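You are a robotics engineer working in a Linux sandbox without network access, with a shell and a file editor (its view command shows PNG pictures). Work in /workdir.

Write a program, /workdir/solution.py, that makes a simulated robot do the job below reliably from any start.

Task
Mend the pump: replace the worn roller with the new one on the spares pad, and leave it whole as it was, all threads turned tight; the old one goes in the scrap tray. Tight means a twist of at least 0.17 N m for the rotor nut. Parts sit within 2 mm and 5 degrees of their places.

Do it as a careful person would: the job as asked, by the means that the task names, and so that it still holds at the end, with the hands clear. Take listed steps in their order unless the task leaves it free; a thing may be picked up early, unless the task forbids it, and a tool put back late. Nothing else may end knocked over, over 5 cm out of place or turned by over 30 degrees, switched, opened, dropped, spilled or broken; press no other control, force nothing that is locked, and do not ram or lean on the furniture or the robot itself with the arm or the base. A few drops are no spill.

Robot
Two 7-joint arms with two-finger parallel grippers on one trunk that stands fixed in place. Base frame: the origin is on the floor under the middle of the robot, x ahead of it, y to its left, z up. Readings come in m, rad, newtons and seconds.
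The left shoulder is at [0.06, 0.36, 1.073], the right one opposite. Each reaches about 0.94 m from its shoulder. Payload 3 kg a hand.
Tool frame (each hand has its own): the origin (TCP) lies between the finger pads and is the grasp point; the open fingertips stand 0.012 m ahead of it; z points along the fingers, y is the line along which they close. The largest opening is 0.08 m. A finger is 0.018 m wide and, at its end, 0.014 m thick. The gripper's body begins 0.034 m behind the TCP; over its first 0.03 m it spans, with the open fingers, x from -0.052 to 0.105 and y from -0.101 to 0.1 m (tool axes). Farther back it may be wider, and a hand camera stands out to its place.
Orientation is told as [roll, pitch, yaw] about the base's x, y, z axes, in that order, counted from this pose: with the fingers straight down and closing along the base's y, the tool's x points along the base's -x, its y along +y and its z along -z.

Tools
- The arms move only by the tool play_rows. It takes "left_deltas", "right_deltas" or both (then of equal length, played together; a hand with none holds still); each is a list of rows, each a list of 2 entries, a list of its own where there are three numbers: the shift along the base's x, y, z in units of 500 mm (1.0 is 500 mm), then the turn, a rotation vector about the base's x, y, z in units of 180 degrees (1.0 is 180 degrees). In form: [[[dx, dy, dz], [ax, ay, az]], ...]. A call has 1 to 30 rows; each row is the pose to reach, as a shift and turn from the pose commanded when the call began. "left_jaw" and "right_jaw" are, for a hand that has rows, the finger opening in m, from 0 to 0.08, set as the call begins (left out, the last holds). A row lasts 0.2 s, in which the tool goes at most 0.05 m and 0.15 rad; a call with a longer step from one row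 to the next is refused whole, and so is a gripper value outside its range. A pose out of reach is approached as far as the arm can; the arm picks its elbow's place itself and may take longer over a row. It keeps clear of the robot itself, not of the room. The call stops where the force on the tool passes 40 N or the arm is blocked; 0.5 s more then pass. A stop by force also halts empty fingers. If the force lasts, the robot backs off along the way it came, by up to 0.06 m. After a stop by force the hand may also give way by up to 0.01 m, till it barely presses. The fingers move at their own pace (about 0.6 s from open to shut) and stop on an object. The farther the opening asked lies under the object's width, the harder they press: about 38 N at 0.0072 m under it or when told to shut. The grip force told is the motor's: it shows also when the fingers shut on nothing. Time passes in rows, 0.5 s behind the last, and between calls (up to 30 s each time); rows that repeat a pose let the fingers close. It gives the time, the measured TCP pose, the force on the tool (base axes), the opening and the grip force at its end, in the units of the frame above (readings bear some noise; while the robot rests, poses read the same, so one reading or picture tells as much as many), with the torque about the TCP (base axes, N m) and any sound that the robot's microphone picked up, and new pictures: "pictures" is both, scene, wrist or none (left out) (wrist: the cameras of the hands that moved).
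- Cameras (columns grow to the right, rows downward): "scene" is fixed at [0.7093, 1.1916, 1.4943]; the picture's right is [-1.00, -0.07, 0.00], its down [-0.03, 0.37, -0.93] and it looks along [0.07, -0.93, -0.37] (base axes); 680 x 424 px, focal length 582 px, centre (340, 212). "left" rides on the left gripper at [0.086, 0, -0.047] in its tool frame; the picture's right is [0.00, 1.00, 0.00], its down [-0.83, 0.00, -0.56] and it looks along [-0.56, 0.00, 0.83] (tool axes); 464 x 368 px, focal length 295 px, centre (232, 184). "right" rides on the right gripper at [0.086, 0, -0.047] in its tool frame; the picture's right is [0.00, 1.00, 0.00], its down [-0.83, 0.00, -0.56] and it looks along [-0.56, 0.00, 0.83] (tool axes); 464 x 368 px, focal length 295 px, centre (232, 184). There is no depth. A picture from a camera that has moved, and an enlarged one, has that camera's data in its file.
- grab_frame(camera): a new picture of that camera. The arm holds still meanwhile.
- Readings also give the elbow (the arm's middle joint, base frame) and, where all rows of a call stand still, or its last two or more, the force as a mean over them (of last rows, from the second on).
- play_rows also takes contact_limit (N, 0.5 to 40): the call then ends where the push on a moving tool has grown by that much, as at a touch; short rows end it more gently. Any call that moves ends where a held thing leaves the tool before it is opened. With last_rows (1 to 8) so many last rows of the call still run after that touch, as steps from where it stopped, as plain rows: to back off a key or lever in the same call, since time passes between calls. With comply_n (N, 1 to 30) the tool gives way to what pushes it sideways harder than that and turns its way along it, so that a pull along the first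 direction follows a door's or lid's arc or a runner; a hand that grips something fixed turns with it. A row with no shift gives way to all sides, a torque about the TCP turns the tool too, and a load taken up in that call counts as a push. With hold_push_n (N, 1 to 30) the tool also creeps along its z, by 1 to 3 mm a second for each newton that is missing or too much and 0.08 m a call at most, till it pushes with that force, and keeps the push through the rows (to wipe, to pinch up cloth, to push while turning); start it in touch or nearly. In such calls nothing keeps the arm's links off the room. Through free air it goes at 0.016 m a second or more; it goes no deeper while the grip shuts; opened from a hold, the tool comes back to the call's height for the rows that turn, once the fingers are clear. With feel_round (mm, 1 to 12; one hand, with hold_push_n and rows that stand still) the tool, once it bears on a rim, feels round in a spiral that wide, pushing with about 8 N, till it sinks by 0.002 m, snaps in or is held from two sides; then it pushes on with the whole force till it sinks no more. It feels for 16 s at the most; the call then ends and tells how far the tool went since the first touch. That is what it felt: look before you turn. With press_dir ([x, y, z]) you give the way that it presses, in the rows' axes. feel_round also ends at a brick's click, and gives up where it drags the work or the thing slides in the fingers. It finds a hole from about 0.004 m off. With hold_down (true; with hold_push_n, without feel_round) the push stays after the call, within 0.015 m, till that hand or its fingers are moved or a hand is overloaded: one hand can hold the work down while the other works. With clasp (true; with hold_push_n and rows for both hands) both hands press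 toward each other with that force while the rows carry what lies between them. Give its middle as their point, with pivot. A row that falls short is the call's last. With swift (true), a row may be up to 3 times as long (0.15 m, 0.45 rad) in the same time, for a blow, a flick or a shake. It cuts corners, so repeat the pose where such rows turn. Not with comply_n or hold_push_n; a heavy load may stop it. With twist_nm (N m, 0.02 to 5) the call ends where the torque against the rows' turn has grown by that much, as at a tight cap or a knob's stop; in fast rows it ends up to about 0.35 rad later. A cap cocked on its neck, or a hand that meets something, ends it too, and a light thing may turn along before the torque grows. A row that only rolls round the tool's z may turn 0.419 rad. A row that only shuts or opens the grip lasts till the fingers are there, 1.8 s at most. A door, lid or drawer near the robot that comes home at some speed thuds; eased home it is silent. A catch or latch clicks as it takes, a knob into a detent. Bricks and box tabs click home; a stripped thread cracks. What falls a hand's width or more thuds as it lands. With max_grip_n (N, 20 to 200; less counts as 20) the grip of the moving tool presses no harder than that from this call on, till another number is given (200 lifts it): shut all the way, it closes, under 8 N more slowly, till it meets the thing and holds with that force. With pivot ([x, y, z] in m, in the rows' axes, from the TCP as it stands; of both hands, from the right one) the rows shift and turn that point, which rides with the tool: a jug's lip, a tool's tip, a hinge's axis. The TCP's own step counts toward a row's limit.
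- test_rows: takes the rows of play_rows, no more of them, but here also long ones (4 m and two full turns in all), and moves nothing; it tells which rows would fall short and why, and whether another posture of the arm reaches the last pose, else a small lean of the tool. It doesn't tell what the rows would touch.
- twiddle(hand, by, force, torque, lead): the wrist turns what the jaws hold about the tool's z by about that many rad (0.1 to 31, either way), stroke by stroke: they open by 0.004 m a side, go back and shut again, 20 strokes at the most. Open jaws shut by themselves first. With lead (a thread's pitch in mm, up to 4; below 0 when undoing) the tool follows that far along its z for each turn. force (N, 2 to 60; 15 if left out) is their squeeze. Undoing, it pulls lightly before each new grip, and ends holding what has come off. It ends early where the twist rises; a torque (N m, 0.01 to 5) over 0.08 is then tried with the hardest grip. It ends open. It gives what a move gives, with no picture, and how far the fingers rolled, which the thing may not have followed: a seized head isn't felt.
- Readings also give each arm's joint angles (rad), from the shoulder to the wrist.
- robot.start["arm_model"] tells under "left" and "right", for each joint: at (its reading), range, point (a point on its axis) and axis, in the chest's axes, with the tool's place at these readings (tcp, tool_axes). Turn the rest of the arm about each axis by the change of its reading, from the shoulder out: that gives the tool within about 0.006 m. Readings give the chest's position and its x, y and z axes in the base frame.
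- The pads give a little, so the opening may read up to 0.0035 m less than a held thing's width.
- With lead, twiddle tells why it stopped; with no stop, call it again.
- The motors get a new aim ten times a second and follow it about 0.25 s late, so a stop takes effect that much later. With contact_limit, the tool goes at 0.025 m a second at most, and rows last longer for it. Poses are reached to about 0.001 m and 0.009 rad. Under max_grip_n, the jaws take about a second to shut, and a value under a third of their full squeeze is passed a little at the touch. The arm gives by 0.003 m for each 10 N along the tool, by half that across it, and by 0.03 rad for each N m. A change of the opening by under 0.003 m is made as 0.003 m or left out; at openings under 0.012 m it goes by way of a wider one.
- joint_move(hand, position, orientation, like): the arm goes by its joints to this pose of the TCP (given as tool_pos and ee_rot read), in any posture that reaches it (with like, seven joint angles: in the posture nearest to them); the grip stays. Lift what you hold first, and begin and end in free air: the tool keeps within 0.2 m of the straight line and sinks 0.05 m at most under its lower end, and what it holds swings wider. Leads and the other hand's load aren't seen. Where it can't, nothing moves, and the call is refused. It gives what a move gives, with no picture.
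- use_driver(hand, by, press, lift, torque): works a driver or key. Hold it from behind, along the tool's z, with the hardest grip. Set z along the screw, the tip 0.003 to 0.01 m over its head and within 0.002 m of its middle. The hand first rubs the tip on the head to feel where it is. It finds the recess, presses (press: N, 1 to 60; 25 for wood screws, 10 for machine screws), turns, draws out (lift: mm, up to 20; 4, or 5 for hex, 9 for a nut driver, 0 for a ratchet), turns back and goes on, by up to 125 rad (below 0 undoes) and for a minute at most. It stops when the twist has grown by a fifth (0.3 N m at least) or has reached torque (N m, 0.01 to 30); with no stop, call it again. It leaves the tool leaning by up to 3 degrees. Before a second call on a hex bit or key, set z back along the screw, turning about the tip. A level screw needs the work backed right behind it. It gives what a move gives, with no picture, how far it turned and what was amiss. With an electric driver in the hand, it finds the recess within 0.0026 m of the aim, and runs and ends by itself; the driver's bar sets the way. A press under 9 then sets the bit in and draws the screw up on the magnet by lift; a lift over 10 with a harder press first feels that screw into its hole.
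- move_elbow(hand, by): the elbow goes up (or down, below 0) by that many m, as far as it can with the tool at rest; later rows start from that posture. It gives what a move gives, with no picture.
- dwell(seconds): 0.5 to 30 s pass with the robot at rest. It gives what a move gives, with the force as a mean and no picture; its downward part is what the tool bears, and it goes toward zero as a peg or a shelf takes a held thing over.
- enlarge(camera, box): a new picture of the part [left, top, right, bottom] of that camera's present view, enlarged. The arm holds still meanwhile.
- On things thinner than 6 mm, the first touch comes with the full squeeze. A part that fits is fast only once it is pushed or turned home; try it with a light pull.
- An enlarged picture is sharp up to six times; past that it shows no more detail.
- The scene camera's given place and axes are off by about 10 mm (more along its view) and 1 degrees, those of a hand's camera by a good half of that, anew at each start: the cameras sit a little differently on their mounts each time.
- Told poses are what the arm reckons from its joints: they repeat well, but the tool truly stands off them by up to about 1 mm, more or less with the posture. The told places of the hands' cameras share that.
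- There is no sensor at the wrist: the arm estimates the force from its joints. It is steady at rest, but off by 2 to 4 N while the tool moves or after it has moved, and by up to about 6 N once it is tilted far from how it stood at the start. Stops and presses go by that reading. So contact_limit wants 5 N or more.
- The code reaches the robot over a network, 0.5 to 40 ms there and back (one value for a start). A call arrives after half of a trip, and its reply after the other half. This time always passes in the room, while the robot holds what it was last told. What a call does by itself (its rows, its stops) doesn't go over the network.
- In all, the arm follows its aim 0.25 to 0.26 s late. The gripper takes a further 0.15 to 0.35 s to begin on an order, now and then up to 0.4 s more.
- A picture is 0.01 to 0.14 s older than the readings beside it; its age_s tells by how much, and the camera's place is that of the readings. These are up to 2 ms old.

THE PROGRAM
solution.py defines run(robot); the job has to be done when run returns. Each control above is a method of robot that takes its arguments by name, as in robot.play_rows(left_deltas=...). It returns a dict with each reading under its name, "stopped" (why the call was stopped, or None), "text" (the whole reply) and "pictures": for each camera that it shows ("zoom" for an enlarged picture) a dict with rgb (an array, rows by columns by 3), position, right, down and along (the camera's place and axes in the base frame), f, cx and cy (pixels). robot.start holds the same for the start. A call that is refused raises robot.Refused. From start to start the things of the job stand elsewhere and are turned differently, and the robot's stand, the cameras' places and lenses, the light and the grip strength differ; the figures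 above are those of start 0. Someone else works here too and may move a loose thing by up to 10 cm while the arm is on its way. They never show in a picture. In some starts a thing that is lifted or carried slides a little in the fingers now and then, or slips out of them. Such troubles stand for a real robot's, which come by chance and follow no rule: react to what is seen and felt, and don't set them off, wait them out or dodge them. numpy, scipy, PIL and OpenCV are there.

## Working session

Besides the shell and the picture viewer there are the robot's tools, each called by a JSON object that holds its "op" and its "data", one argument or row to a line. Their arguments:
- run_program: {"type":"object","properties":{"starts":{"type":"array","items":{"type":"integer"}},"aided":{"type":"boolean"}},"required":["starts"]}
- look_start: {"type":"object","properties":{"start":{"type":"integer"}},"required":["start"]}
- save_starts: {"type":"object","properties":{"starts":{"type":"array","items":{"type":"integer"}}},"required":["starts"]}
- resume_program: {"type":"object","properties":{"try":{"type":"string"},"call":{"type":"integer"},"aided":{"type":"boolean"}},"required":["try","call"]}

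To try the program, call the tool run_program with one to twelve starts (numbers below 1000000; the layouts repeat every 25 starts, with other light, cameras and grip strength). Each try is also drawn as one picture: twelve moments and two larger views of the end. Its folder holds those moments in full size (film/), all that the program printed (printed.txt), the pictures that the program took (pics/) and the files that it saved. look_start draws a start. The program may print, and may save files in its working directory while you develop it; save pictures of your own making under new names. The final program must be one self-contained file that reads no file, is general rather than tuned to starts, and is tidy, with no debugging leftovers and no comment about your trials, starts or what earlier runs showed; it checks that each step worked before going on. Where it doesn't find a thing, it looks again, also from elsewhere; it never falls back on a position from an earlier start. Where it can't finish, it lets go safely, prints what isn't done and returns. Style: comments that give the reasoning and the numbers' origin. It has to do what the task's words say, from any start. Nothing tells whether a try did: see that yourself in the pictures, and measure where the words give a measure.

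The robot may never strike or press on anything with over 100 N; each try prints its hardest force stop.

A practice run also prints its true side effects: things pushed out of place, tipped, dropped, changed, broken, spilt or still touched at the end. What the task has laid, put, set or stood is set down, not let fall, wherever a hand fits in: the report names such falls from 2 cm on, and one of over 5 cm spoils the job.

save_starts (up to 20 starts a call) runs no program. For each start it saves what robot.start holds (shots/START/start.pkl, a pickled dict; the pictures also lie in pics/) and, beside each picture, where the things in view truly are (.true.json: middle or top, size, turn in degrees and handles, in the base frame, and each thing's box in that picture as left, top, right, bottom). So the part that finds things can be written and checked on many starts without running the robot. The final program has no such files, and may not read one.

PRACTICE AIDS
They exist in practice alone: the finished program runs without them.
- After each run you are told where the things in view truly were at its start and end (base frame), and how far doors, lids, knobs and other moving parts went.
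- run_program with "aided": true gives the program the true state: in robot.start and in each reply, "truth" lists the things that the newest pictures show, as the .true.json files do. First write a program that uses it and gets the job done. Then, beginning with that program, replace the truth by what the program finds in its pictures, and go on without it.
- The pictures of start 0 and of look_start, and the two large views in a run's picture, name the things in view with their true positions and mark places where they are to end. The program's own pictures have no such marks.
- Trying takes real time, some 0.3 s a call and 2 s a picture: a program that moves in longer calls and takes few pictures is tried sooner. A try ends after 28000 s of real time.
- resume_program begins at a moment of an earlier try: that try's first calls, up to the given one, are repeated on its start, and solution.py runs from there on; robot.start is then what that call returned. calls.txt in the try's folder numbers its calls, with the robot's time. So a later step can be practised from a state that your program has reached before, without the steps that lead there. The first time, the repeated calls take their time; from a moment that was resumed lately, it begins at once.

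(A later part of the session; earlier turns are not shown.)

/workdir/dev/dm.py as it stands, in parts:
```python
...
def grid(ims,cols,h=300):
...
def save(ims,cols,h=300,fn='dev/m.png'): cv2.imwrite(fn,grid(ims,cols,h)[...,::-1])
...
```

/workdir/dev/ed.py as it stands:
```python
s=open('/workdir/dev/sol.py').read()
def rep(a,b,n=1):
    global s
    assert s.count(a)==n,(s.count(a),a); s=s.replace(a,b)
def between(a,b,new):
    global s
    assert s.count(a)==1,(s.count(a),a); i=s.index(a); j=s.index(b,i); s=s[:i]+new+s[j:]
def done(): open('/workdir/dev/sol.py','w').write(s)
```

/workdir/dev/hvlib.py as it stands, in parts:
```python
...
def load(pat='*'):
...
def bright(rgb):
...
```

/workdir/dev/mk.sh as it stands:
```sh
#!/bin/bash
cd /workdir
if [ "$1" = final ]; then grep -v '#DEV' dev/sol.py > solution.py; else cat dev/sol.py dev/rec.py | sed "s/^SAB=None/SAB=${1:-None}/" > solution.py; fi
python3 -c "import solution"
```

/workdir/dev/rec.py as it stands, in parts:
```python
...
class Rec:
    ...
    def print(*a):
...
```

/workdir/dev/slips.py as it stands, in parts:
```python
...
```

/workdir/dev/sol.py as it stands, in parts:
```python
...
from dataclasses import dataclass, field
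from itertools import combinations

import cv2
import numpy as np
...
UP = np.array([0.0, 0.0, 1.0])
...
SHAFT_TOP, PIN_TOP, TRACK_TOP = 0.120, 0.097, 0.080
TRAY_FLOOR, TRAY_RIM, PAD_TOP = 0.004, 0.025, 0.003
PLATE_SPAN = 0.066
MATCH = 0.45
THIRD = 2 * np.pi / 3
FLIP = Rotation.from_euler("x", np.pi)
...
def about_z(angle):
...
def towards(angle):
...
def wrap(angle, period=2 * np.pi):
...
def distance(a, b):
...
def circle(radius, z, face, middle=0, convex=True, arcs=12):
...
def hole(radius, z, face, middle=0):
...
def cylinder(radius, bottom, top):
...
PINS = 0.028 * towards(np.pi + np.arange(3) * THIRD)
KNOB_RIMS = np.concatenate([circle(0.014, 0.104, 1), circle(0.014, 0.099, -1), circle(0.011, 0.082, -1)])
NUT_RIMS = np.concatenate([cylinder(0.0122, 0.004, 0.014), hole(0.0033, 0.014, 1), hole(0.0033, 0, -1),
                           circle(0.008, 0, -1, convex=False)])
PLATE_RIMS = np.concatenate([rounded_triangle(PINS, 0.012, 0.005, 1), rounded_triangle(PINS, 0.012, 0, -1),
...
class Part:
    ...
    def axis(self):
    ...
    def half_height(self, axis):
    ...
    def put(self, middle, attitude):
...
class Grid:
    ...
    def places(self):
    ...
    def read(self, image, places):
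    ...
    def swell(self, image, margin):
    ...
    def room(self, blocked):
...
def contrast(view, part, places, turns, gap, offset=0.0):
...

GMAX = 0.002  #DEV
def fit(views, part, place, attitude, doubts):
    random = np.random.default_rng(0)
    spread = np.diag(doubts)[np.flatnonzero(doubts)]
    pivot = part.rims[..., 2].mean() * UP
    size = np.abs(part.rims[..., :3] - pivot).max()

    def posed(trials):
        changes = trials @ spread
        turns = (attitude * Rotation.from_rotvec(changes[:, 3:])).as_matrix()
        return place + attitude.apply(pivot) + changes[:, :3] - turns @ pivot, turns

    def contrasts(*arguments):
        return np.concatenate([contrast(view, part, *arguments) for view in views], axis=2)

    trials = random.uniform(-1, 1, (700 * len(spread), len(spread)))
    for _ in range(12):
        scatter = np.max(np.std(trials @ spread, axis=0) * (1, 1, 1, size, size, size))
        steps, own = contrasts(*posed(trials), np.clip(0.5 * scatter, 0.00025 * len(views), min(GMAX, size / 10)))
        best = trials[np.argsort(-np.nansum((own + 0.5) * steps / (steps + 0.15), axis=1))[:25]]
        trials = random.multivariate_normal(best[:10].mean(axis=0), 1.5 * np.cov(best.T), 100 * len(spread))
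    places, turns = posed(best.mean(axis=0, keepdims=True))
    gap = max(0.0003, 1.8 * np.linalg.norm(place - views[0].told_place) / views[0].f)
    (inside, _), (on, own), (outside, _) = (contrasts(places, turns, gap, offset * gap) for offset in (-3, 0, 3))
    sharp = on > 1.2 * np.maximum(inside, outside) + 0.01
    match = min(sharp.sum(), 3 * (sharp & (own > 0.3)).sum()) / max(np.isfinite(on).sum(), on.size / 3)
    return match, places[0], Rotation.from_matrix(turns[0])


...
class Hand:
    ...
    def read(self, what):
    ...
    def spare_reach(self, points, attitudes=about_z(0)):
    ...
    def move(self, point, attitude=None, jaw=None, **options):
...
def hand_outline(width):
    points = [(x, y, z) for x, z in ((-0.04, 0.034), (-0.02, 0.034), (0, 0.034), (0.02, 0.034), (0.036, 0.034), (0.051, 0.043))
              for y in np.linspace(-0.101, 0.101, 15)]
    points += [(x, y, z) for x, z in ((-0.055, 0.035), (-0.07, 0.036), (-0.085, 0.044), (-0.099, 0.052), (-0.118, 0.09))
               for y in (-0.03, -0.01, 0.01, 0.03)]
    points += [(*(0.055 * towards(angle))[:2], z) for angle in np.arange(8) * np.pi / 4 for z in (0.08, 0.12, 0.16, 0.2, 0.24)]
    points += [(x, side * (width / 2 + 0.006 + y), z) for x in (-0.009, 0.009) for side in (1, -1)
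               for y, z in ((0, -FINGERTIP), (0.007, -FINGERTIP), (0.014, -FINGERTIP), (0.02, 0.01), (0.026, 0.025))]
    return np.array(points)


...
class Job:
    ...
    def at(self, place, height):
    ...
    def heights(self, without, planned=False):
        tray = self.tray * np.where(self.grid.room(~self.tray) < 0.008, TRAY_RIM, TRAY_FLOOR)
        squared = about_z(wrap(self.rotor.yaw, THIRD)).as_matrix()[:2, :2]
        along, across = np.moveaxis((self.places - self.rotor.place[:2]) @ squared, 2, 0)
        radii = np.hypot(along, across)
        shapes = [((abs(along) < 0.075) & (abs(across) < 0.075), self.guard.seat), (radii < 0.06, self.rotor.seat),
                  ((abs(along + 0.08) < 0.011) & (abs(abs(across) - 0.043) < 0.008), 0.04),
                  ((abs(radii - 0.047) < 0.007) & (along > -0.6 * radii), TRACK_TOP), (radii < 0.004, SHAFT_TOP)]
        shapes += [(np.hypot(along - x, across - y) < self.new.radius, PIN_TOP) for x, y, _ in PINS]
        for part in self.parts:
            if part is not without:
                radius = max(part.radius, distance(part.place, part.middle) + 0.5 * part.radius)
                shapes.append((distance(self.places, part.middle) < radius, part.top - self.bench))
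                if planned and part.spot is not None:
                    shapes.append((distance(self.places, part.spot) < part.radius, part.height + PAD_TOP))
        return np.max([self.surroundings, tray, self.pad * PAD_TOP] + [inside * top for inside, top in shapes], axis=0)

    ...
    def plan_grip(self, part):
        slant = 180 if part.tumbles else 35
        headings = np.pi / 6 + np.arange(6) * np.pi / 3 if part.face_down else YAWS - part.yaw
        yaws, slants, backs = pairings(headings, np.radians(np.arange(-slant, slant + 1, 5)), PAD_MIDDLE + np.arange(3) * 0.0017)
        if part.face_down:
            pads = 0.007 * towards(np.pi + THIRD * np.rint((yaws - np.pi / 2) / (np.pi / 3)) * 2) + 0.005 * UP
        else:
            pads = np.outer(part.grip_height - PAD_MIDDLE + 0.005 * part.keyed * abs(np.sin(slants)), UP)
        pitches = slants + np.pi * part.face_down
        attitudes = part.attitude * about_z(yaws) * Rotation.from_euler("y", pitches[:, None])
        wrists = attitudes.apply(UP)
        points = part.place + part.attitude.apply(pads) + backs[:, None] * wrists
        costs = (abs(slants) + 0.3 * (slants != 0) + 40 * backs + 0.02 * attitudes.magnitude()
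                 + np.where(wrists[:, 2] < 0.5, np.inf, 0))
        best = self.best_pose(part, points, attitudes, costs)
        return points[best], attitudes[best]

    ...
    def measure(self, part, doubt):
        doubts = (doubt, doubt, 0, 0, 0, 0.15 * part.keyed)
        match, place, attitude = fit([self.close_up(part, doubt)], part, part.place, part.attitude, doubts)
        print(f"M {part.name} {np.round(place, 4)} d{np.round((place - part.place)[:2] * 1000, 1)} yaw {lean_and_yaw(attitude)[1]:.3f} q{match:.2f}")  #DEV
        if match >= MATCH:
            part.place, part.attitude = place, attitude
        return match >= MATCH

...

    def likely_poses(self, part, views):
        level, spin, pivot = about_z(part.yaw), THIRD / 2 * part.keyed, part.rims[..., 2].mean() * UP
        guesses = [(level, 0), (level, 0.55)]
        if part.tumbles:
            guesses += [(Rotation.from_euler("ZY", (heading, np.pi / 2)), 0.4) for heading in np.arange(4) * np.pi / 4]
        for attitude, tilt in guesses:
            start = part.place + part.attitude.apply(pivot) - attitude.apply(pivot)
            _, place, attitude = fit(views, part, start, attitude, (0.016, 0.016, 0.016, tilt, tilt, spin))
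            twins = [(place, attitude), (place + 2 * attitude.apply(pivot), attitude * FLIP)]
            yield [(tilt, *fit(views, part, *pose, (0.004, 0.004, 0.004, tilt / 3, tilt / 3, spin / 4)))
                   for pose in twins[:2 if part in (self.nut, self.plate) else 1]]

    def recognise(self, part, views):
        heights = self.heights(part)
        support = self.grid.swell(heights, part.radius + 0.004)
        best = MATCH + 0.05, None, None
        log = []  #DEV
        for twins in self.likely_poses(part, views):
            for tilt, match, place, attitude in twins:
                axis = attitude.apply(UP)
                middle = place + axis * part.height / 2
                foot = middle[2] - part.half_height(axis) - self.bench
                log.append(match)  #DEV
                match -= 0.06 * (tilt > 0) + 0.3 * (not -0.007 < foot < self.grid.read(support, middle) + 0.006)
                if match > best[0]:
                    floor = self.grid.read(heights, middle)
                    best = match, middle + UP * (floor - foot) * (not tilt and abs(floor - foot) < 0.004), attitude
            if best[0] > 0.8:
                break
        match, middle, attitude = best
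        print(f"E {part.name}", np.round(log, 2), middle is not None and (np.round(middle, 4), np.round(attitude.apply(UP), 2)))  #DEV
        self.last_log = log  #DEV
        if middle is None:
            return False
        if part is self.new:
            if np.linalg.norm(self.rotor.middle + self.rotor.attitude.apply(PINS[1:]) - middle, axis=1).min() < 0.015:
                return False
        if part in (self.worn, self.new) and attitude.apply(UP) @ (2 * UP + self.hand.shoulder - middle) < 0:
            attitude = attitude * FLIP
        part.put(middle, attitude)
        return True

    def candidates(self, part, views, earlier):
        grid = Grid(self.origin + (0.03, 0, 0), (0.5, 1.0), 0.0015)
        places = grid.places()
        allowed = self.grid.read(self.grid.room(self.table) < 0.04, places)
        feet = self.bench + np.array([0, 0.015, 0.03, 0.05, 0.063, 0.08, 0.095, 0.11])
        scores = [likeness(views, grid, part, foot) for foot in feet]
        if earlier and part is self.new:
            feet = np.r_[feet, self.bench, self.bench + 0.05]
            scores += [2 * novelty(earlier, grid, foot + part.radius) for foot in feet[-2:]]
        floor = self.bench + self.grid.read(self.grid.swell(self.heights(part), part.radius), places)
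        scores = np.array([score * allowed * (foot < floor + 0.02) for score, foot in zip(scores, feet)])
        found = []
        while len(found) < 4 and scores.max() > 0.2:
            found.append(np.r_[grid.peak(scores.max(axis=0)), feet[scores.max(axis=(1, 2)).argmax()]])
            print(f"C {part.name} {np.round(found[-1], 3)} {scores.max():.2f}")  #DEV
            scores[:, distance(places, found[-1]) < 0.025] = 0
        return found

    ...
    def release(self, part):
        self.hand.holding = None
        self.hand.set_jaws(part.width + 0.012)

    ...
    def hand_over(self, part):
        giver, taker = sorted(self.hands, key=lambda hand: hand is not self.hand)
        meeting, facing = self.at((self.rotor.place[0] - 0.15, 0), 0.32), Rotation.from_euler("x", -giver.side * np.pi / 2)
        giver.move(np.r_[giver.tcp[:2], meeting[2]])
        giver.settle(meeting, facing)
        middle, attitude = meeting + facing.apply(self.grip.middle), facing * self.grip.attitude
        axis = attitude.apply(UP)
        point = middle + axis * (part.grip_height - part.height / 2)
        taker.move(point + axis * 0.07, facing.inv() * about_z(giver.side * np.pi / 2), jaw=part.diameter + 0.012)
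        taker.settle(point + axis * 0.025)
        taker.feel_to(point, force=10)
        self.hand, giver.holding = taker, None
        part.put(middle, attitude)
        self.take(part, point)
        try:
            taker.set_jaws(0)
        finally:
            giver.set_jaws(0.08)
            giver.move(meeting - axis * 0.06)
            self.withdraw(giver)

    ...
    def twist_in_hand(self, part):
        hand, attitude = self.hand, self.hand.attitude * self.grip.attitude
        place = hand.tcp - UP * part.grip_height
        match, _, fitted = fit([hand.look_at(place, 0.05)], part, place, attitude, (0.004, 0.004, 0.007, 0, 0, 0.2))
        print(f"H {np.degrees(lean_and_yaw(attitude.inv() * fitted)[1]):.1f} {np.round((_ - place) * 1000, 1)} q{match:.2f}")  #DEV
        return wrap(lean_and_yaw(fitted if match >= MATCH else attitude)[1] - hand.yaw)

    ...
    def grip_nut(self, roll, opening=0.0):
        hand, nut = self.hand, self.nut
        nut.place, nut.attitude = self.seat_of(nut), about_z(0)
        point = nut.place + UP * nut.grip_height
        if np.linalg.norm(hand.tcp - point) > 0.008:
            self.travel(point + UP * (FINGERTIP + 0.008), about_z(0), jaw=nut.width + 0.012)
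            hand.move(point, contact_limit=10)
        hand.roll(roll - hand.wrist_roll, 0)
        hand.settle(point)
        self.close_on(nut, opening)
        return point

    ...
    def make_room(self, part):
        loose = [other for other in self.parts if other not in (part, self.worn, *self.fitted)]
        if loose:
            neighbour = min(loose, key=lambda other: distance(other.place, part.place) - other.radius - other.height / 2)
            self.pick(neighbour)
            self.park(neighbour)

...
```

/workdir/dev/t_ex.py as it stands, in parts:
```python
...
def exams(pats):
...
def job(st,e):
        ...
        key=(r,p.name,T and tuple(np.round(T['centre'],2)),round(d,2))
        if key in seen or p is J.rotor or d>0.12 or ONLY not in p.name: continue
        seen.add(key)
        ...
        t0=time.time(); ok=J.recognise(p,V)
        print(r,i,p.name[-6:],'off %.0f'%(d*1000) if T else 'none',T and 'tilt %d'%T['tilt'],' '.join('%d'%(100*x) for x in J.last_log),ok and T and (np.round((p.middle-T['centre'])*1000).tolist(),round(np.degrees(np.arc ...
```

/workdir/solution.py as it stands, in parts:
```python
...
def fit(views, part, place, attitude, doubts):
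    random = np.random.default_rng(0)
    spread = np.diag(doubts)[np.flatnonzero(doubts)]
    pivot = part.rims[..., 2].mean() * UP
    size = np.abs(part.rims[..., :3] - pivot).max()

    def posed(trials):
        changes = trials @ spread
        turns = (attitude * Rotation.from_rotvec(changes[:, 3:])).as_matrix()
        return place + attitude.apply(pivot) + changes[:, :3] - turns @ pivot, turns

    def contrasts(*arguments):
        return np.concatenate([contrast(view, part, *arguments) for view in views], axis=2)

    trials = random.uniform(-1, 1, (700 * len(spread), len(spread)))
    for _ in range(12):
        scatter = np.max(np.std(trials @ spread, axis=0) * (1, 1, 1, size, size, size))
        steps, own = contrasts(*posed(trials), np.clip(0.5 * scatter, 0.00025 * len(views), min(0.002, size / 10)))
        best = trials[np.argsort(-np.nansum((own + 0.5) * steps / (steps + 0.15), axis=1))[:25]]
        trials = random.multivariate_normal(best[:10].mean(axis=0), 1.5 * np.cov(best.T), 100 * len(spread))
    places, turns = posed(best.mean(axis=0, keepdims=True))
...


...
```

```bash
cd /workdir; python3 - <<'E'
exec(open('/workdir/dev/ed.py').read())
rep("GMAX = 0.002  #DEV\n",""); rep("min(GMAX, size","min(0.002, size")
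rep("pads = 0.007 * towards(np.pi + THIRD * np.rint((yaws - np.pi / 2) / (np.pi / 3)) * 2) + 0.005 * UP","pads = PINS[abs(towards(yaws + np.pi / 2) @ PINS.T).argmax(axis=1)] / 4 + 0.005 * UP")
rep("""        taker.move(point + axis * 0.07, facing.inv() * about_z(giver.side * np.pi / 2), jaw=part.diameter + 0.012)
""","""        crosswise = Rotation.from_euler("ZYZ", (np.arctan2(axis[1], axis[0]), np.pi / 2, np.pi))
        taker.move(point + axis * 0.07, crosswise, jaw=part.diameter + 0.012)
""")
done()
import sys; sys.path.insert(0,'/workdir/dev'); from sol import *
for side in (1,-1):
    f=Rotation.from_euler("x", -side*np.pi/2); a=f.inv()*about_z(side*np.pi/2); ax=f.apply(-UP)
    b=Rotation.from_euler("ZYZ", (np.arctan2(ax[1], ax[0]), np.pi / 2, np.pi)); print(np.round(a.as_matrix(),1).tolist(),np.round(b.as_matrix(),1).tolist())
E
dev/mk.sh "dict(p=0.06,parts=['guard','nut','plate','roller'],seed=0)"
```

```text
[[0.0, -1.0, 0.0], [0.0, 0.0, -1.0], [1.0, 0.0, 0.0]] [[0.0, -1.0, 0.0], [0.0, -0.0, -1.0], [1.0, 0.0, 0.0]]
[[0.0, 1.0, 0.0], [-0.0, 0.0, 1.0], [1.0, -0.0, 0.0]] [[-0.0, 1.0, 0.0], [-0.0, -0.0, 1.0], [1.0, 0.0, 0.0]]
```

{"op": "run_program", "data": {
  "starts": [135,125,129,141],
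  "aided": true
}}

```text
start 135: the program ran to its end; ended at 427 s after 214 calls; force stops 0; side effects: none; picture: runs/023_start135/film.png
truly, at the start (base frame, m): roller middle [0.717, 0.044, 0.947], turned -90.0 degrees; roller middle [0.717, -0.004, 0.947], turned -90.0 degrees; roller middle [0.606, 0.219, 0.886], turned -72.0 degrees; rotor plate middle [0.696, 0.02, 0.969], turned -90.0 degrees; rotor nut middle [0.703, 0.02, 0.984], turned -90.0 degrees; pump guard middle [0.703, 0.02, 0.972], turned -90.0 degrees; worn roller middle [0.675, 0.02, 0.947], turned -90.0 degrees; scrap top [0.668, -0.18, 0.874], turned -90.0 degrees; spares pad middle [0.649, 0.196, 0.871], turned -97.0 degrees; scrap tray middle [0.668, -0.18, 0.882], turned -90.0 degrees
truly, at the end (base frame, m): roller middle [0.717, 0.044, 0.947], turned -90.0 degrees; roller middle [0.717, -0.004, 0.947], turned -90.0 degrees; roller middle [0.606, 0.22, 0.886], turned -71.0 degrees; rotor plate middle [0.69, 0.137, 0.889], turned -138.0 degrees; rotor nut middle [0.734, 0.155, 0.877], turned 18.0 degrees; pump guard middle [0.766, 0.407, 0.922], turned -90.0 degrees; worn roller middle [0.675, 0.02, 0.947], turned -90.0 degrees; scrap top [0.668, -0.18, 0.874], turned -90.0 degrees
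truly, parts that move: left lab cupboard door turns from 0 (shut) to 108 (open) degrees: 0 at the start, 0 to 0 on the way, 0 at the end
Stopped: the rotor plate is not to be found. Not done: take the rotor plate off; put the worn roller in the sc

start 125: the program ran to its end; ended at 371 s after 217 calls; force stops 0; side effects: none; picture: runs/023_start125/film.png
truly, at the start (base frame, m): roller middle [0.817, 0.144, 0.947], turned -90.0 degrees; roller middle [0.817, 0.096, 0.947], turned -90.0 degrees; roller middle [0.851, 0.29, 0.884], turned 70.0 degrees; rotor plate middle [0.796, 0.12, 0.969], turned -90.0 degrees; rotor nut middle [0.803, 0.12, 0.984], turned -90.0 degrees; pump guard middle [0.803, 0.12, 0.972], turned -90.0 degrees; worn roller middle [0.775, 0.12, 0.947], turned -90.0 degrees; scrap top [0.768, -0.08, 0.874], turned -90.0 degrees; scrap tray middle [0.768, -0.08, 0.882], turned -90.0 degrees; spares pad middle [0.758, 0.3, 0.871], turned -90.0 degrees; peristaltic pump middle [0.795, 0.12, 0.93], turned -90.0 degrees
truly, at the end (base frame, m): roller middle [0.817, 0.144, 0.947], turned -90.0 degrees; roller middle [0.817, 0.096, 0.947], turned -90.0 degrees; roller middle [0.851, 0.29, 0.884], turned 70.0 degrees; rotor plate middle [0.779, 0.218, 0.894], turned -176.0 degrees; rotor nut middle [0.785, 0.234, 0.877], turned 16.0 degrees; pump guard middle [0.793, 0.493, 0.922], turned -78.0 degrees; worn roller middle [0.775, 0.12, 0.947], turned -90.0 degrees; scrap top [0.768, -0.08, 0.874], turned -90.0 degrees
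truly, parts that move: left lab cupboard door turns from 0 (shut) to 108 (open) degrees: 0 at the start, 0 to 0 on the way, 0 at the end
Stopped: a place is out of the arm's reach. Not done: take the rotor plate off; put the worn roller in the scr

start 129: the program ran to its end; ended at 688 s after 322 calls; force stops 0; side effects: none; picture: runs/023_start129/film.png
truly, at the start (base frame, m): roller middle [0.767, -0.006, 0.947], turned -90.0 degrees; roller middle [0.767, -0.054, 0.947], turned -90.0 degrees; roller middle [0.747, -0.146, 0.884], turned 105.0 degrees; rotor plate middle [0.746, -0.03, 0.969], turned -90.0 degrees; rotor nut middle [0.753, -0.03, 0.984], turned -90.0 degrees; pump guard middle [0.753, -0.03, 0.972], turned -90.0 degrees; worn roller middle [0.725, -0.03, 0.947], turned -90.0 degrees; scrap top [0.718, -0.23, 0.874], turned -90.0 degrees; spares pad middle [0.708, 0.15, 0.871], turned -90.0 degrees; scrap tray middle [0.718, -0.23, 0.882], turned -90.0 degrees; peristaltic pump middle [0.745, -0.03, 0.93], turned -90.0 degrees
truly, at the end (base frame, m): roller middle [0.767, -0.006, 0.947], turned -90.0 degrees; roller middle [0.767, -0.054, 0.947], turned -90.0 degrees; roller middle [0.747, -0.146, 0.884], turned 105.0 degrees; rotor plate middle [0.771, -0.249, 0.885], turned 69.0 degrees; rotor nut middle [0.819, -0.255, 0.877], turned -125.0 degrees; pump guard middle [0.835, -0.389, 0.922], turned -76.0 degrees; worn roller middle [0.725, -0.03, 0.947], turned -90.0 degrees; scrap top [0.714, -0.23, 0.874], turned -91.0 degrees
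truly, parts that move: right lab cupboard door turns from 0 (shut) to 108 (open) degrees: 0 at the start, 0 to 0 on the way, 0 at the end
Stopped: the fingers missed the rotor plate. Not done: take the rotor plate off; put the worn roller in the sc

start 141: the program ran to its end; ended at 824 s after 426 calls; force stops 0; side effects: none; picture: runs/023_start141/film.png
truly, at the start (base frame, m): roller middle [0.717, 0.044, 0.947], turned -90.0 degrees; roller middle [0.717, -0.004, 0.947], turned -90.0 degrees; roller middle [0.825, 0.15, 0.884], turned 96.0 degrees; rotor plate middle [0.696, 0.02, 0.969], turned -90.0 degrees; rotor nut middle [0.703, 0.02, 0.984], turned -90.0 degrees; pump guard middle [0.703, 0.02, 0.972], turned -90.0 degrees; worn roller middle [0.675, 0.02, 0.947], turned -90.0 degrees; scrap top [0.668, -0.18, 0.874], turned -90.0 degrees; spares pad middle [0.658, 0.2, 0.871], turned -90.0 degrees; scrap tray middle [0.668, -0.18, 0.882], turned -90.0 degrees; peristaltic pump middle [0.695, 0.02, 0.93], turned -90.0 degrees
truly, at the end (base frame, m): roller middle [0.717, 0.044, 0.947], turned -90.0 degrees; roller middle [0.717, -0.004, 0.947], turned -90.0 degrees; roller middle [0.689, 0.028, 0.947], turned 104.0 degrees; rotor plate middle [0.649, 0.197, 0.881], turned -90.0 degrees; rotor nut middle [0.706, 0.121, 0.877], turned 173.0 degrees; pump guard middle [0.79, 0.348, 0.922], turned -90.0 degrees; worn roller middle [0.659, -0.182, 0.888], turned -126.0 degrees; scrap top [0.669, -0.18, 0.874], turned -90.0 degrees
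truly, parts that move: left lab cupboard door turns from 0 (shut) to 108 (open) degrees: 0 at the start, 0 to 0 on the way, 0 at the end; right lab cupboard door turns from 0 (shut) to 108 (open) degrees: 0 at the start, 0 to 0 on the way, 0 at the end
Stopped: there is no room for the hand at the new roller. Not done: fit the new roller; refit the rotor plate;
```

```bash
cd /workdir; cat > dev/lg.sh <<'E'
#!/bin/bash
# compact log from the last drop/slip on: dev/lg.sh RUN [from-call] [lines]
f=runs/$1/log.txt; a=${2:-$(grep -E "DROP|slipped" $f | tail -1 | awk '{print $1-1}')}; echo "== $1"
awk -v a=${a:-0} '$1>=a' $f | awk '$3=="C"{if($1==c)next; c=$1} {print}' | sed -E 's/ +/ /g; s/array\(//g; s/^ ?([0-9]+) [0-9.]+/\1/; s/Trying again/!!/; s/0\.([0-9]{2}) /.\1 /g' | cut -c1-135 | head -${3:-16}
E
for r in 135 125 129 141; do dev/lg.sh 023_start$r; done; python3 - <<'E'
import sys; sys.path.insert(0,'/workdir/dev'); import pickle,dm
from hvlib import bright
ims=[]
for r in (135,125,129,141):
    L=pickle.load(open(f'/workdir/runs/023_start{r}/data.pkl','rb'))['log']
    k=max(i for i,l in enumerate(L) if any('slipped' in s for s in l.get('said',[])))
    Z=[l for l in L[k:] if l['call']=='enlarge'][:2]; ims+=[bright(z['rep']['pictures']['zoom']['rgb']) for z in Z]
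dm.save(ims,4,300)
E
```

```text
== 023_start135
141 P rotor plate [0.734 0.255 .89 ] [50. 0. 0.] cost .26 0.26
141 DROP rotor plate [0.016 0.117 0.135]
142 !!: the rotor plate slipped out of the fingers.
150 C rotor plate [0.698 0.127 0.871] 0.85
154 E rotor plate [.35 .37 .79 0.7 ] False
154 true [0.69, 0.137, 0.889] tilt 32 yaw -138.0 REJECTED
158 E rotor plate [.46 0.4 .81 0.76] False
158 true [0.69, 0.137, 0.889] tilt 32 yaw -138.0 REJECTED
162 E rotor plate [.35 0.3 .73 0.51] False
162 true [0.69, 0.137, 0.889] tilt 32 yaw -138.0 REJECTED
166 E rotor plate [.42 .43 .77 0.68] False
166 true [0.69, 0.137, 0.889] tilt 32 yaw -138.0 REJECTED
178 C rotor plate [0.699 0.127 0.871] 0.89
182 E rotor plate [.41 0.4 .81 0.74] False
182 true [0.69, 0.137, 0.889] tilt 32 yaw -138.0 REJECTED
186 E rotor plate [.31 .34 .79 0.7 ] False
== 023_start125
199 P rotor plate [0.752 0.301 0.893] [0. 0. 0.] cost .34 0.34
199 DROP rotor plate [-0.037 0.126 0.135]
200 !!: the rotor plate slipped out of the fingers.
208 C rotor plate [0.791 0.202 0.871] 0.45
212 E rotor plate [.28 0.3 .39 0.41] False
212 true [0.779, 0.218, 0.894] tilt 73 yaw -176.0 REJECTED
212 !!: a place is out of the arm's reach.
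212 !!: a place is out of the arm's reach.
212 !!: a place is out of the arm's reach.
212 !!: a place is out of the arm's reach.
212 !!: a place is out of the arm's reach.
212 !!: a place is out of the arm's reach.
212 !!: a place is out of the arm's reach.
212 Stopped: a place is out of the arm's reach. Not done: take the rotor plate off; put the worn roller in the scrap tray; fit the new 
== 023_start129
152 P rotor plate [ 0.834 -0.162 0.889] [90. 0. 0.] cost .28 0.28
152 DROP rotor plate [ .06 -0.098 0.134]
153 !!: the rotor plate slipped out of the fingers.
161 C rotor plate [ 0.784 -0.258 .87 ] 0.75
165 E rotor plate [.37 .39 .49 0.58] False
165 true [0.773, -0.248, 0.886] tilt 155 yaw 71.0 REJECTED
169 E rotor plate [.42 .43 .63 0.7 ] ([ 0.7832, -0.2505, 0.892 ]), [0.4 , 0.01, 0.92]))
169 true [0.773, -0.248, 0.886] tilt 155 yaw 71.0 ok
169 P rotor plate [ 0.788 -0.248 0.907] [-48. 0. -18.] cost 1.00 1.00
172 M rotor plate [ 0.7789 -0.2506 0.8846] d[-1.1 -0.1] yaw -0.346 q0.49
177 gap 0.0 32.9
178 !!: the fingers missed the rotor plate.
183 E rotor plate [.35 .36 .52 0.66] False
183 true [0.773, -0.248, 0.886] tilt 155 yaw 71.0 REJECTED
190 C rotor plate [ 0.786 -.25 .87 ] 0.79
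194 E rotor plate [.36 .38 .54 0.65] False
== 023_start141
329 !!: the rotor nut slipped out of the fingers.
337 C rotor nut [0.685 0.149 .87 ] 0.31
341 E rotor nut [.78 .62 .71 .64 .33 .48 .45 .44 .24 .44 .16 0.27] ([0.684 , 0.1491, 0.8775]), [0., 0., 1.]))
341 true [0.683, 0.149, 0.877] tilt 180 yaw 152.0 ok
341 P rotor nut [0.684 0.149 0.888] [-60. 0. 0.] cost .44 0.64
344 M rotor nut [0.6836 0.1495 0.8705] d[-0.4 0.4] yaw 3.122 q0.52
350 P rotor nut [0.732 0.146 0.888] [-90. 0. 0.] cost .16 0.16
357 M rotor [0.703 0.0188 0.9335] d[-1.2 -0.4] yaw 0.009 q0.85
361 E new roller [.76 0.3 .54 .36 .49 0.33] ([0.6885, 0.0273, 0.9475]), [0., 0., 1.]))
361 true [0.689, 0.028, 0.947] tilt 0 yaw 104.0 ok
361 !!: there is no room for the hand at the new roller.
365 E rotor nut [.59 0.5 .52 .57 .48 .44 .38 .51 .51 .33 .37 0.46] ([0.731 , 0.1458, 0.8775]), [0., 0., 1.]))
365 true [0.731, 0.146, 0.877] tilt 180 yaw 122.0 ok
365 P rotor nut [0.731 0.146 0.884] [-90. 0. 0.] cost .31 0.41
368 M rotor nut [0.7322 0.1478 0.8705] d[1.2 2. ] yaw 2.598 q0.36
368 !!: the rotor nut is no longer where it was.
```

View /workdir/dev/m.png

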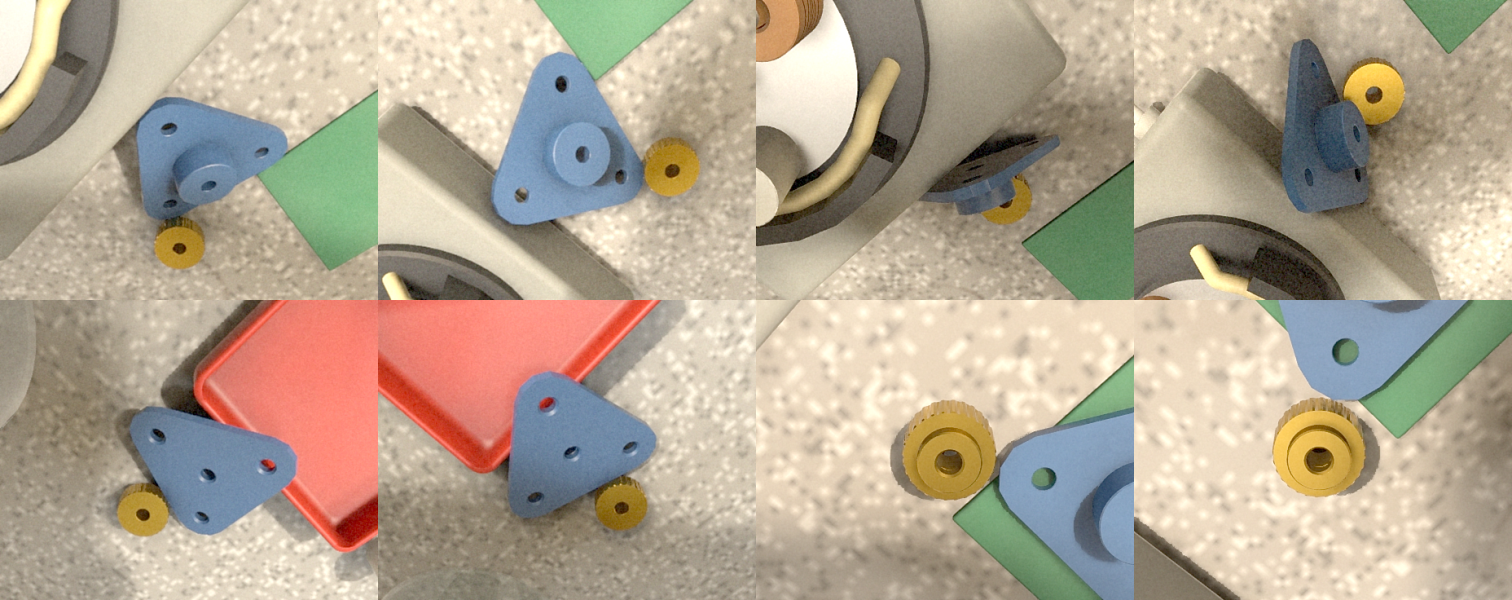

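```bash
cd /workdir; cat > dev/t_nut.py <<'E'
import sys; sys.path.insert(0,'dev')
from t_ex import *
from sol import *
ims=[]
for r,i,e,V,st in exams(['023_*141']):
    if e['name']!='rotor nut' or e['truth'][0]['tilt']<170 or i>366: continue
    J=job(st,e); p=J.nut; T=e['truth'][0]; p.rims=cylinder(0.0122,0.004,0.014)
    p.put(np.array(T['centre']),FLIP); q,pl,at=fit(V,p,p.place,FLIP,(0.003,0.003,0.003,0,0,0)); print(i,q,np.round(pl,4))
    for nm,rs in(('collar',np.arange(0.007,0.0105,0.00025)),('hole',np.arange(0.0028,0.0046,0.0002))):
        S=[]
        for z in np.arange(-0.002,0.0045,0.0005):
            for rad in rs:
                p.rims=circle(rad,z,-1,convex=False); S.append((np.nanmean([contrast(v,p,pl[None],at.as_matrix()[None],0.0003)[0] for v in V]),rad,z))
        print(nm,np.round(sorted(S)[-3:],4).tolist())
    ims+=[cv2.resize(bright(v.rgb)[84:284,132:332],(400,400)) for v in V]
dm.save(ims,4,400)
E
python3 dev/t_nut.py; python3 dev/slips.py 2>&1 | tail -30 | cut -c1-170
```

```text
341 0.5526315789473685 [0.6845 0.1497 0.8836]
collar [[0.5232, 0.0103, -0.002], [0.5599, 0.01, -0.0015], [0.5651, 0.01, -0.002]]
hole [[0.7471, 0.0034, 0.0], [0.757, 0.0034, 0.0005], [0.7664, 0.0036, 0.0005]]
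365 0.5641025641025641 [0.7312 0.1458 0.8845]
collar [[0.4362, 0.01, -0.0015], [0.4496, 0.0098, -0.0015], [0.465, 0.0098, -0.002]]
hole [[0.657, 0.0034, -0.0005], [0.6687, 0.0036, -0.0005], [0.6735, 0.0036, -0.001]]
```

View /workdir/dev/m.png

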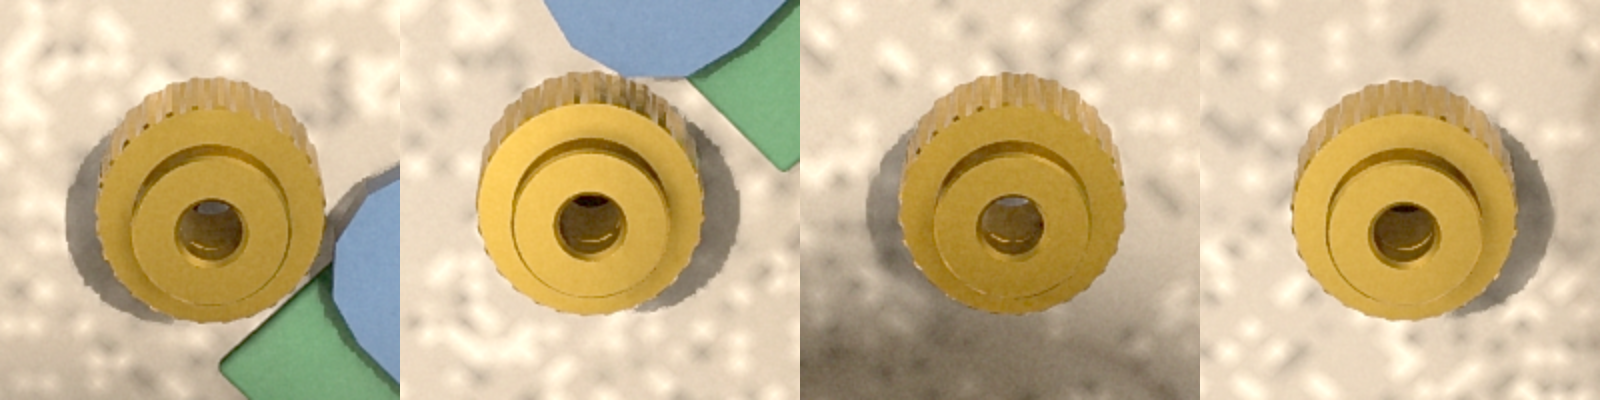

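```bash
cd /workdir; cat > dev/t_nut.py <<'E'
import sys; sys.path.insert(0,'dev')
from t_ex import *
from sol import *
ims=[]
for r,i,e,V,st in exams(['023_*141','022_*141','022_*125','021_*129']):
    if e['name']!='rotor nut' or not e['truth']: continue
    J=job(st,e); p=J.nut; T=e['truth'][0]
    if np.abs(T['centre']-e['guess'][0]).max()>0.02: continue
    p.place,p.attitude=e['guess']; o=[]
    for tilt,q,pl,at in next(J.likely_poses(p,V)):
        gap=max(0.0003,1.8*np.linalg.norm(pl-V[0].told_place)/V[0].f)
        a,on,b=(np.concatenate([contrast(v,p,pl[None],at.as_matrix()[None],gap,k*gap)[0] for v in V]) for k in(-3,0,3)); sh=on>1.2*np.maximum(a,b)+0.01
        cuts=np.cumsum([12,12,len(p.rims)-48,6,6]); 
        o.append('q%.2f z%+.1f '%(q,1000*(pl[2]+at.apply(UP)[2]*0.007-T['centre'][2]))+' '.join('%d/%d'%(s.sum(),np.isfinite(n).sum()) for s,n in zip(np.split(sh,cuts,1),np.split(on,cuts,1)))+' S%.1f'%np.nansum(on/(on+0.15)-0.3))
    print(r,i,T['tilt'],' | '.join(o))
E
python3 dev/t_nut.py; grep -h slipped runs/01[4-9]*/log.txt runs/020*/log.txt | wc -l; sed -n 1,30p dev/slips.py
```

```text
023_141 321 0 q0.88 z-0.0 9/12 21/24 4/4 12/12 0/0 0/0 S26.2 | q0.49 z+3.5 16/24 6/10 4/4 0/0 4/12 6/24 S17.7
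023_141 341 180 q0.78 z-2.2 10/11 21/24 4/4 5/12 0/0 0/0 S24.7 | q0.62 z+0.6 17/24 8/10 3/4 0/0 9/12 9/24 S33.1
023_141 365 180 q0.59 z-2.1 7/11 16/24 2/4 5/12 0/0 0/0 S22.0 | q0.50 z+0.5 15/24 6/10 2/4 0/0 8/12 5/24 S26.5
023_141 379 180 q0.73 z-3.6 8/11 21/24 4/4 4/12 0/0 0/0 S22.9 | q0.66 z-0.2 19/24 7/10 3/4 0/0 8/12 10/24 S30.9
023_141 401 180 q0.60 z-3.5 9/12 17/24 2/4 3/12 0/0 0/0 S22.7 | q0.74 z+0.6 22/24 9/10 4/4 0/0 11/12 8/24 S33.0
022_141 168 0 q0.85 z-1.4 9/12 20/24 4/4 11/12 0/0 0/0 S25.6 | q0.45 z+2.0 17/24 5/10 4/4 0/0 4/12 4/24 S16.4
022_141 172 0 q0.88 z-1.0 7/11 22/24 4/4 12/12 0/0 0/0 S24.7 | q0.47 z+2.2 16/24 4/10 4/4 0/0 3/12 6/24 S15.8
022_141 176 0 q0.94 z-1.7 9/11 23/24 4/4 12/12 0/0 0/0 S26.3 | q0.51 z+1.8 20/24 8/10 4/4 0/0 3/12 2/24 S17.4
022_141 180 0 q0.84 z-0.7 6/11 21/24 4/4 12/12 0/0 0/0 S25.4 | q0.46 z+2.3 16/24 5/10 4/4 0/0 5/12 4/24 S16.2
022_141 184 0 q0.92 z-1.2 8/11 23/24 4/4 12/12 0/0 0/0 S26.2 | q0.57 z+2.2 21/24 8/10 4/4 0/0 2/12 5/24 S17.4
022_141 188 0 q0.90 z-1.6 9/11 21/24 4/4 12/12 0/0 0/0 S26.0 | q0.46 z+1.5 15/24 7/10 4/4 0/0 4/12 4/24 S16.8
022_141 192 0 q0.92 z-1.5 8/11 23/24 4/4 12/12 0/0 0/0 S25.5 | q0.46 z+1.5 16/24 5/10 4/4 0/0 5/12 4/24 S16.2
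022_125 141 0 q0.92 z+1.8 11/11 22/24 3/4 11/12 0/0 0/0 S27.9 | q0.49 z+5.7 19/24 9/11 2/4 0/0 1/12 5/24 S23.0
021_129 431 0 q0.92 z-0.4 7/10 23/24 4/4 12/12 0/0 0/0 S26.8 | q0.47 z+4.4 18/24 9/12 3/4 0/0 1/12 3/24 S20.2
021_129 446 0 q0.78 z-0.9 6/10 19/24 3/4 11/12 0/0 0/0 S24.7 | q0.25 z+3.8 8/24 4/12 3/4 0/0 3/12 2/24 S15.9
021_129 466 0 q0.85 z-0.9 9/12 21/24 3/4 11/12 0/0 0/0 S26.0 | q0.46 z+2.5 16/24 8/10 2/4 0/0 2/12 6/24 S18.0
5
import pickle,sys,numpy as np
NM={'new roller':'roller','worn roller':'worn roller','rotor plate':'rotor plate','rotor nut':'rotor nut','guard':'pump guard'}
for run in sys.argv[1:]:
    L=pickle.load(open(f'{run}/data.pkl','rb'))['log']
    for i,l in enumerate(L):
        for m in l.get('said',[]):
            if 'slipped out' in m and m.startswith('Trying'):
                name=m.split('the ',1)[1].split(' slipped')[0]; h='left' if 'left_deltas' in l['args'] else 'right'
                g=max(k for k in range(i) if L[k]['call']=='play_rows' and L[k]['args'].get(h+'_jaw') is not None)
                p=[x['rep'] for x in L[:i] if x['call']=='play_rows'][-1]
                print(run[-3:],name,'gripped',g+1,L[g]['rep']['t'],L[g]['rep'][h+'_tool_pos'],'| from',p[h+'_tool_pos'],p['t'],'| lost',i+1,l['rep']['t'],l['rep'][h+'_tool_pos'],l['rep'].get('heard'))
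                for x in L[i:i+25]:
                    t=[t for t in x['rep'].get('truth') or [] if t['name']==NM[name] and t['centre'][2]<0.94]
                    if t: print('      ->',t[0]['centre'],'tilt',t[0]['tilt']); break
```

```bash
cd /workdir; python3 - <<'E'
exec(open('/workdir/dev/ed.py').read())
rep("""hole(0.0033, 0, -1),
                           circle(0.008, 0, -1, convex=False)])""","""hole(0.0033, 0, -1),
                           hole(0.0082, 0, -1)])""")
rep("""    return match, places[0], Rotation.from_matrix(turns[0])
""","""    return Fit(match, np.nansum(on / (on + 0.15) - 0.3), places[0], Rotation.from_matrix(turns[0]))
""")
rep("""def fit(views, part""","""class Fit(NamedTuple):
    match: float
    evidence: float
    place: np.ndarray
    attitude: Rotation


def fit(views, part""")
rep("from itertools import combinations\n","from itertools import combinations\nfrom typing import NamedTuple\n")
rep("match, place, attitude = fit([self.close_up","match, _, place, attitude = fit([self.close_up")
rep("match, _, fitted = fit([hand.look_at","match, _, _, fitted = fit([hand.look_at")
between("    def likely_poses(self, part, views):","        match, middle, attitude = best\n","""    def likely_poses(self, part, views):
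        level, spin, pivot = about_z(part.yaw), THIRD / 2 * part.keyed, part.rims[..., 2].mean() * UP
        guesses = [(level, 0), (level, 0.55)]
        if part not in (self.guard, self.rotor):
            guesses += [(Rotation.from_euler("ZY", (heading, 1.4)), 0.45) for heading in np.arange(4) * np.pi / 4]
        for attitude, tilt in guesses:
            start = part.place + part.attitude.apply(pivot) - attitude.apply(pivot)
            *_, place, attitude = fit(views, part, start, attitude, (0.016, 0.016, 0.016, tilt, tilt, spin))
            twins = [(place, attitude), (place + 2 * attitude.apply(pivot), attitude * FLIP)]
            twins = [fit(views, part, *pose, (0.004, 0.004, 0.004, tilt / 3, tilt / 3, spin / 4))
                     for pose in twins[:2 if part in (self.nut, self.plate) else 1]]
            *_, place, attitude = max(twins, key=lambda twin: twin.evidence)
            self.last_log.append("/".join(f"{100 * t.match:.0f}:{t.evidence:.0f}" for t in twins))  #DEV
            yield max(twin.match for twin in twins), tilt > 0, place, attitude

    def recognise(self, part, views):
        heights = self.heights(part)
        support = self.grid.swell(heights, part.radius + 0.004)
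        best = MATCH + 0.05, None, None
        self.last_log = []  #DEV
        for match, tilted, place, attitude in self.likely_poses(part, views):
            middle = place + attitude.apply(UP) * part.height / 2
            foot = middle[2] - part.half_height(attitude.apply(UP)) - self.bench
            sunk = (place + attitude.apply(part.rims[:, 0, :3]))[:, 2].min() < self.bench - 0.005
            match -= 0.06 * tilted + 0.3 * (sunk or foot > self.grid.read(support, middle) + 0.006)
            if match > best[0]:
                floor = self.grid.read(heights, middle)
                best = match, middle + UP * (floor - foot) * (not tilted and abs(floor - foot) < 0.004), attitude
            if best[0] > 0.72:
                break
""")
rep("""print(f"E {part.name}", np.round(log, 2), middle""","""print(f"E {part.name}", *self.last_log, middle""")
rep("        self.last_log = log  #DEV\n","")
rep("slant = 180 if part.tumbles else 35","slant = 180 if part.tumbles else 90 if part.keyed else 35")
rep("PAD_MIDDLE + np.arange(3) * 0.0017)","PAD_MIDDLE + np.arange(4) * 0.0017)")
rep("""        shapes += [(np.hypot(along - x, across - y) < self.new.radius, PIN_TOP) for x, y, _ in PINS]
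""","""        shapes += [(np.hypot(along - x, across - y) < radius, PIN_TOP)
                   for (x, y, _), radius in zip(PINS, (0.003, self.new.radius, self.new.radius))]
""")
rep("squared = about_z(wrap(self.rotor.yaw, THIRD)).as_matrix()[:2, :2]","squared = about_z(wrap(self.rotor.yaw, THIRD)).as_matrix()[:2, :2]")
rep("part.width + 0.012","part.width + JAW_MARGIN",2); rep("nut.width + 0.012","nut.width + JAW_MARGIN"); rep("part.diameter + 0.012","part.diameter + JAW_MARGIN")
rep("width / 2 + 0.006 + y","(width + JAW_MARGIN) / 2 + y")
rep("PLATE_SPAN = 0.066\n","PLATE_SPAN = 0.066\nJAW_MARGIN = 0.01\n")
rep("""        allowed = self.grid.read(self.grid.room(self.table) < 0.04, places)
""","""        spare = np.max([hand.spare_reach(np.insert(places, 2, self.bench + 0.1, axis=2).reshape(-1, 3)) for hand in self.hands], axis=0)
        allowed = self.grid.read(self.grid.room(self.table) < 0.04, places) & (spare.reshape(grid.shape) > -0.1)
""")
rep("""        loose = [other for other in self.parts if other not in (part, self.worn, *self.fitted)]
""","""        loose = [other for other in self.parts if other not in (part, self.worn, *self.fitted)
                 and distance(other.place, part.place) < other.radius + other.height + 0.05]
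""")
done()
E
sed -i "s/' '.join('%d'%(100\*x) for x in J.last_log)/' '.join(J.last_log)/" dev/t_ex.py
sed -i "s/        if key in seen or/        if (r,p.name,T and T['tilt']) in seen and d>0.02: continue\n        seen.add((r,p.name,T and T['tilt']))\n        if key in seen or/" dev/t_ex.py
export OMP_NUM_THREADS=1 ONLY=rotor; (timeout 570 python3 dev/t_ex.py '023_*125,023_*135,022_*135,021_*135' > /tmp/a.txt &  timeout 570 python3 dev/t_ex.py '023_*129,023_*141' > /tmp/b.txt; wait); cat /tmp/a.txt /tmp/b.txt | sed 's/np.float64//g; s/\.0,/,/g; s/^02//'
```

```text
3_125 154 or nut off 1 tilt 0 69:25/53:22 69:25/42:22 36:18/42:16 44:18/34:16 38:18/34:15 48:22/69:25 ([1, 1, 1.0], 0) 12s
3_125 212  plate off 16 tilt 73 28:27/30:18 39:49/41:45 36:38/32:28 66:63/57:51 66:63/45:47 40:49/57:51 ([5, -3, 6.0], 74) 38s
3_135 154  plate off 10 tilt 32 35:30/37:26 79:74/70:58 ([5, -5, 2.0], 32) 11s
3_135 186  plate off 20 tilt 32 31:28/34:25 79:77/70:60 ([5, -5, 3.0], 32) 11s
2_135 157  plate off 13 tilt 180 78:56/95:66 ([-3, 6, 1.0], 180) 5s
1_135 148  plate off 21 tilt 180 61:47/78:58 ([-5, 5, 1.0], 180) 5s
1_135 158  plate off 6 tilt 180 61:49/77:59 ([-5, 5, 1.0], 180) 5s
3_129 165  plate off 11 tilt 155 37:30/39:34 49:58/58:65 38:37/29:39 26:24/49:50 31:33/40:37 32:39/26:31 ([5, -2, 1.0], 154) 36s
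3_129 282  plate off 12 tilt 156 35:33/38:38 57:61/71:67 57:61/71:67 31:30/55:57 33:37/37:39 33:36/35:36 ([6, -3, -3.0], 156) 38s
3_141 191  plate off 4 tilt 0 70:72/60:58 68:73/57:59 36:46/22:36 27:34/22:36 38:41/44:42 31:39/41:41 ([7, 0, -0.0], 0) 40s
3_141 321 or nut off 1 tilt 0 88:26/50:19 ([0, 0, 0.0], 0) 1s
3_141 341 or nut off 2 tilt 180 78:25/61:29 ([1, 0, 0.0], 180) 1s
3_141 365 or nut off 1 tilt 180 59:22/55:25 54:20/56:27 33:14/40:16 35:15/36:17 33:16/41:17 38:17/52:17 ([0, -0, 0.0], 180) 13s
```

```bash
cd /workdir; python3 - <<'E'
exec(open('/workdir/dev/ed.py').read())
rep("""        shapes += [(np.hypot(along - x, across - y) < radius, PIN_TOP)
                   for (x, y, _), radius in zip(PINS, (0.003, self.new.radius, self.new.radius))]
""","""        shapes += [(distance(self.places, self.rotor.place + pin) < radius, PIN_TOP)
                   for pin, radius in zip(self.rotor.attitude.apply(PINS), (0.003, self.new.radius, self.new.radius))]
""")
rep("90 if part.keyed else 35","90 if part.keyed and not part.face_down else 35")
done()
E
dev/mk.sh "dict(p=0.06,parts=['guard','nut','plate','roller'],seed=0)"
```

```text
(no output)
```

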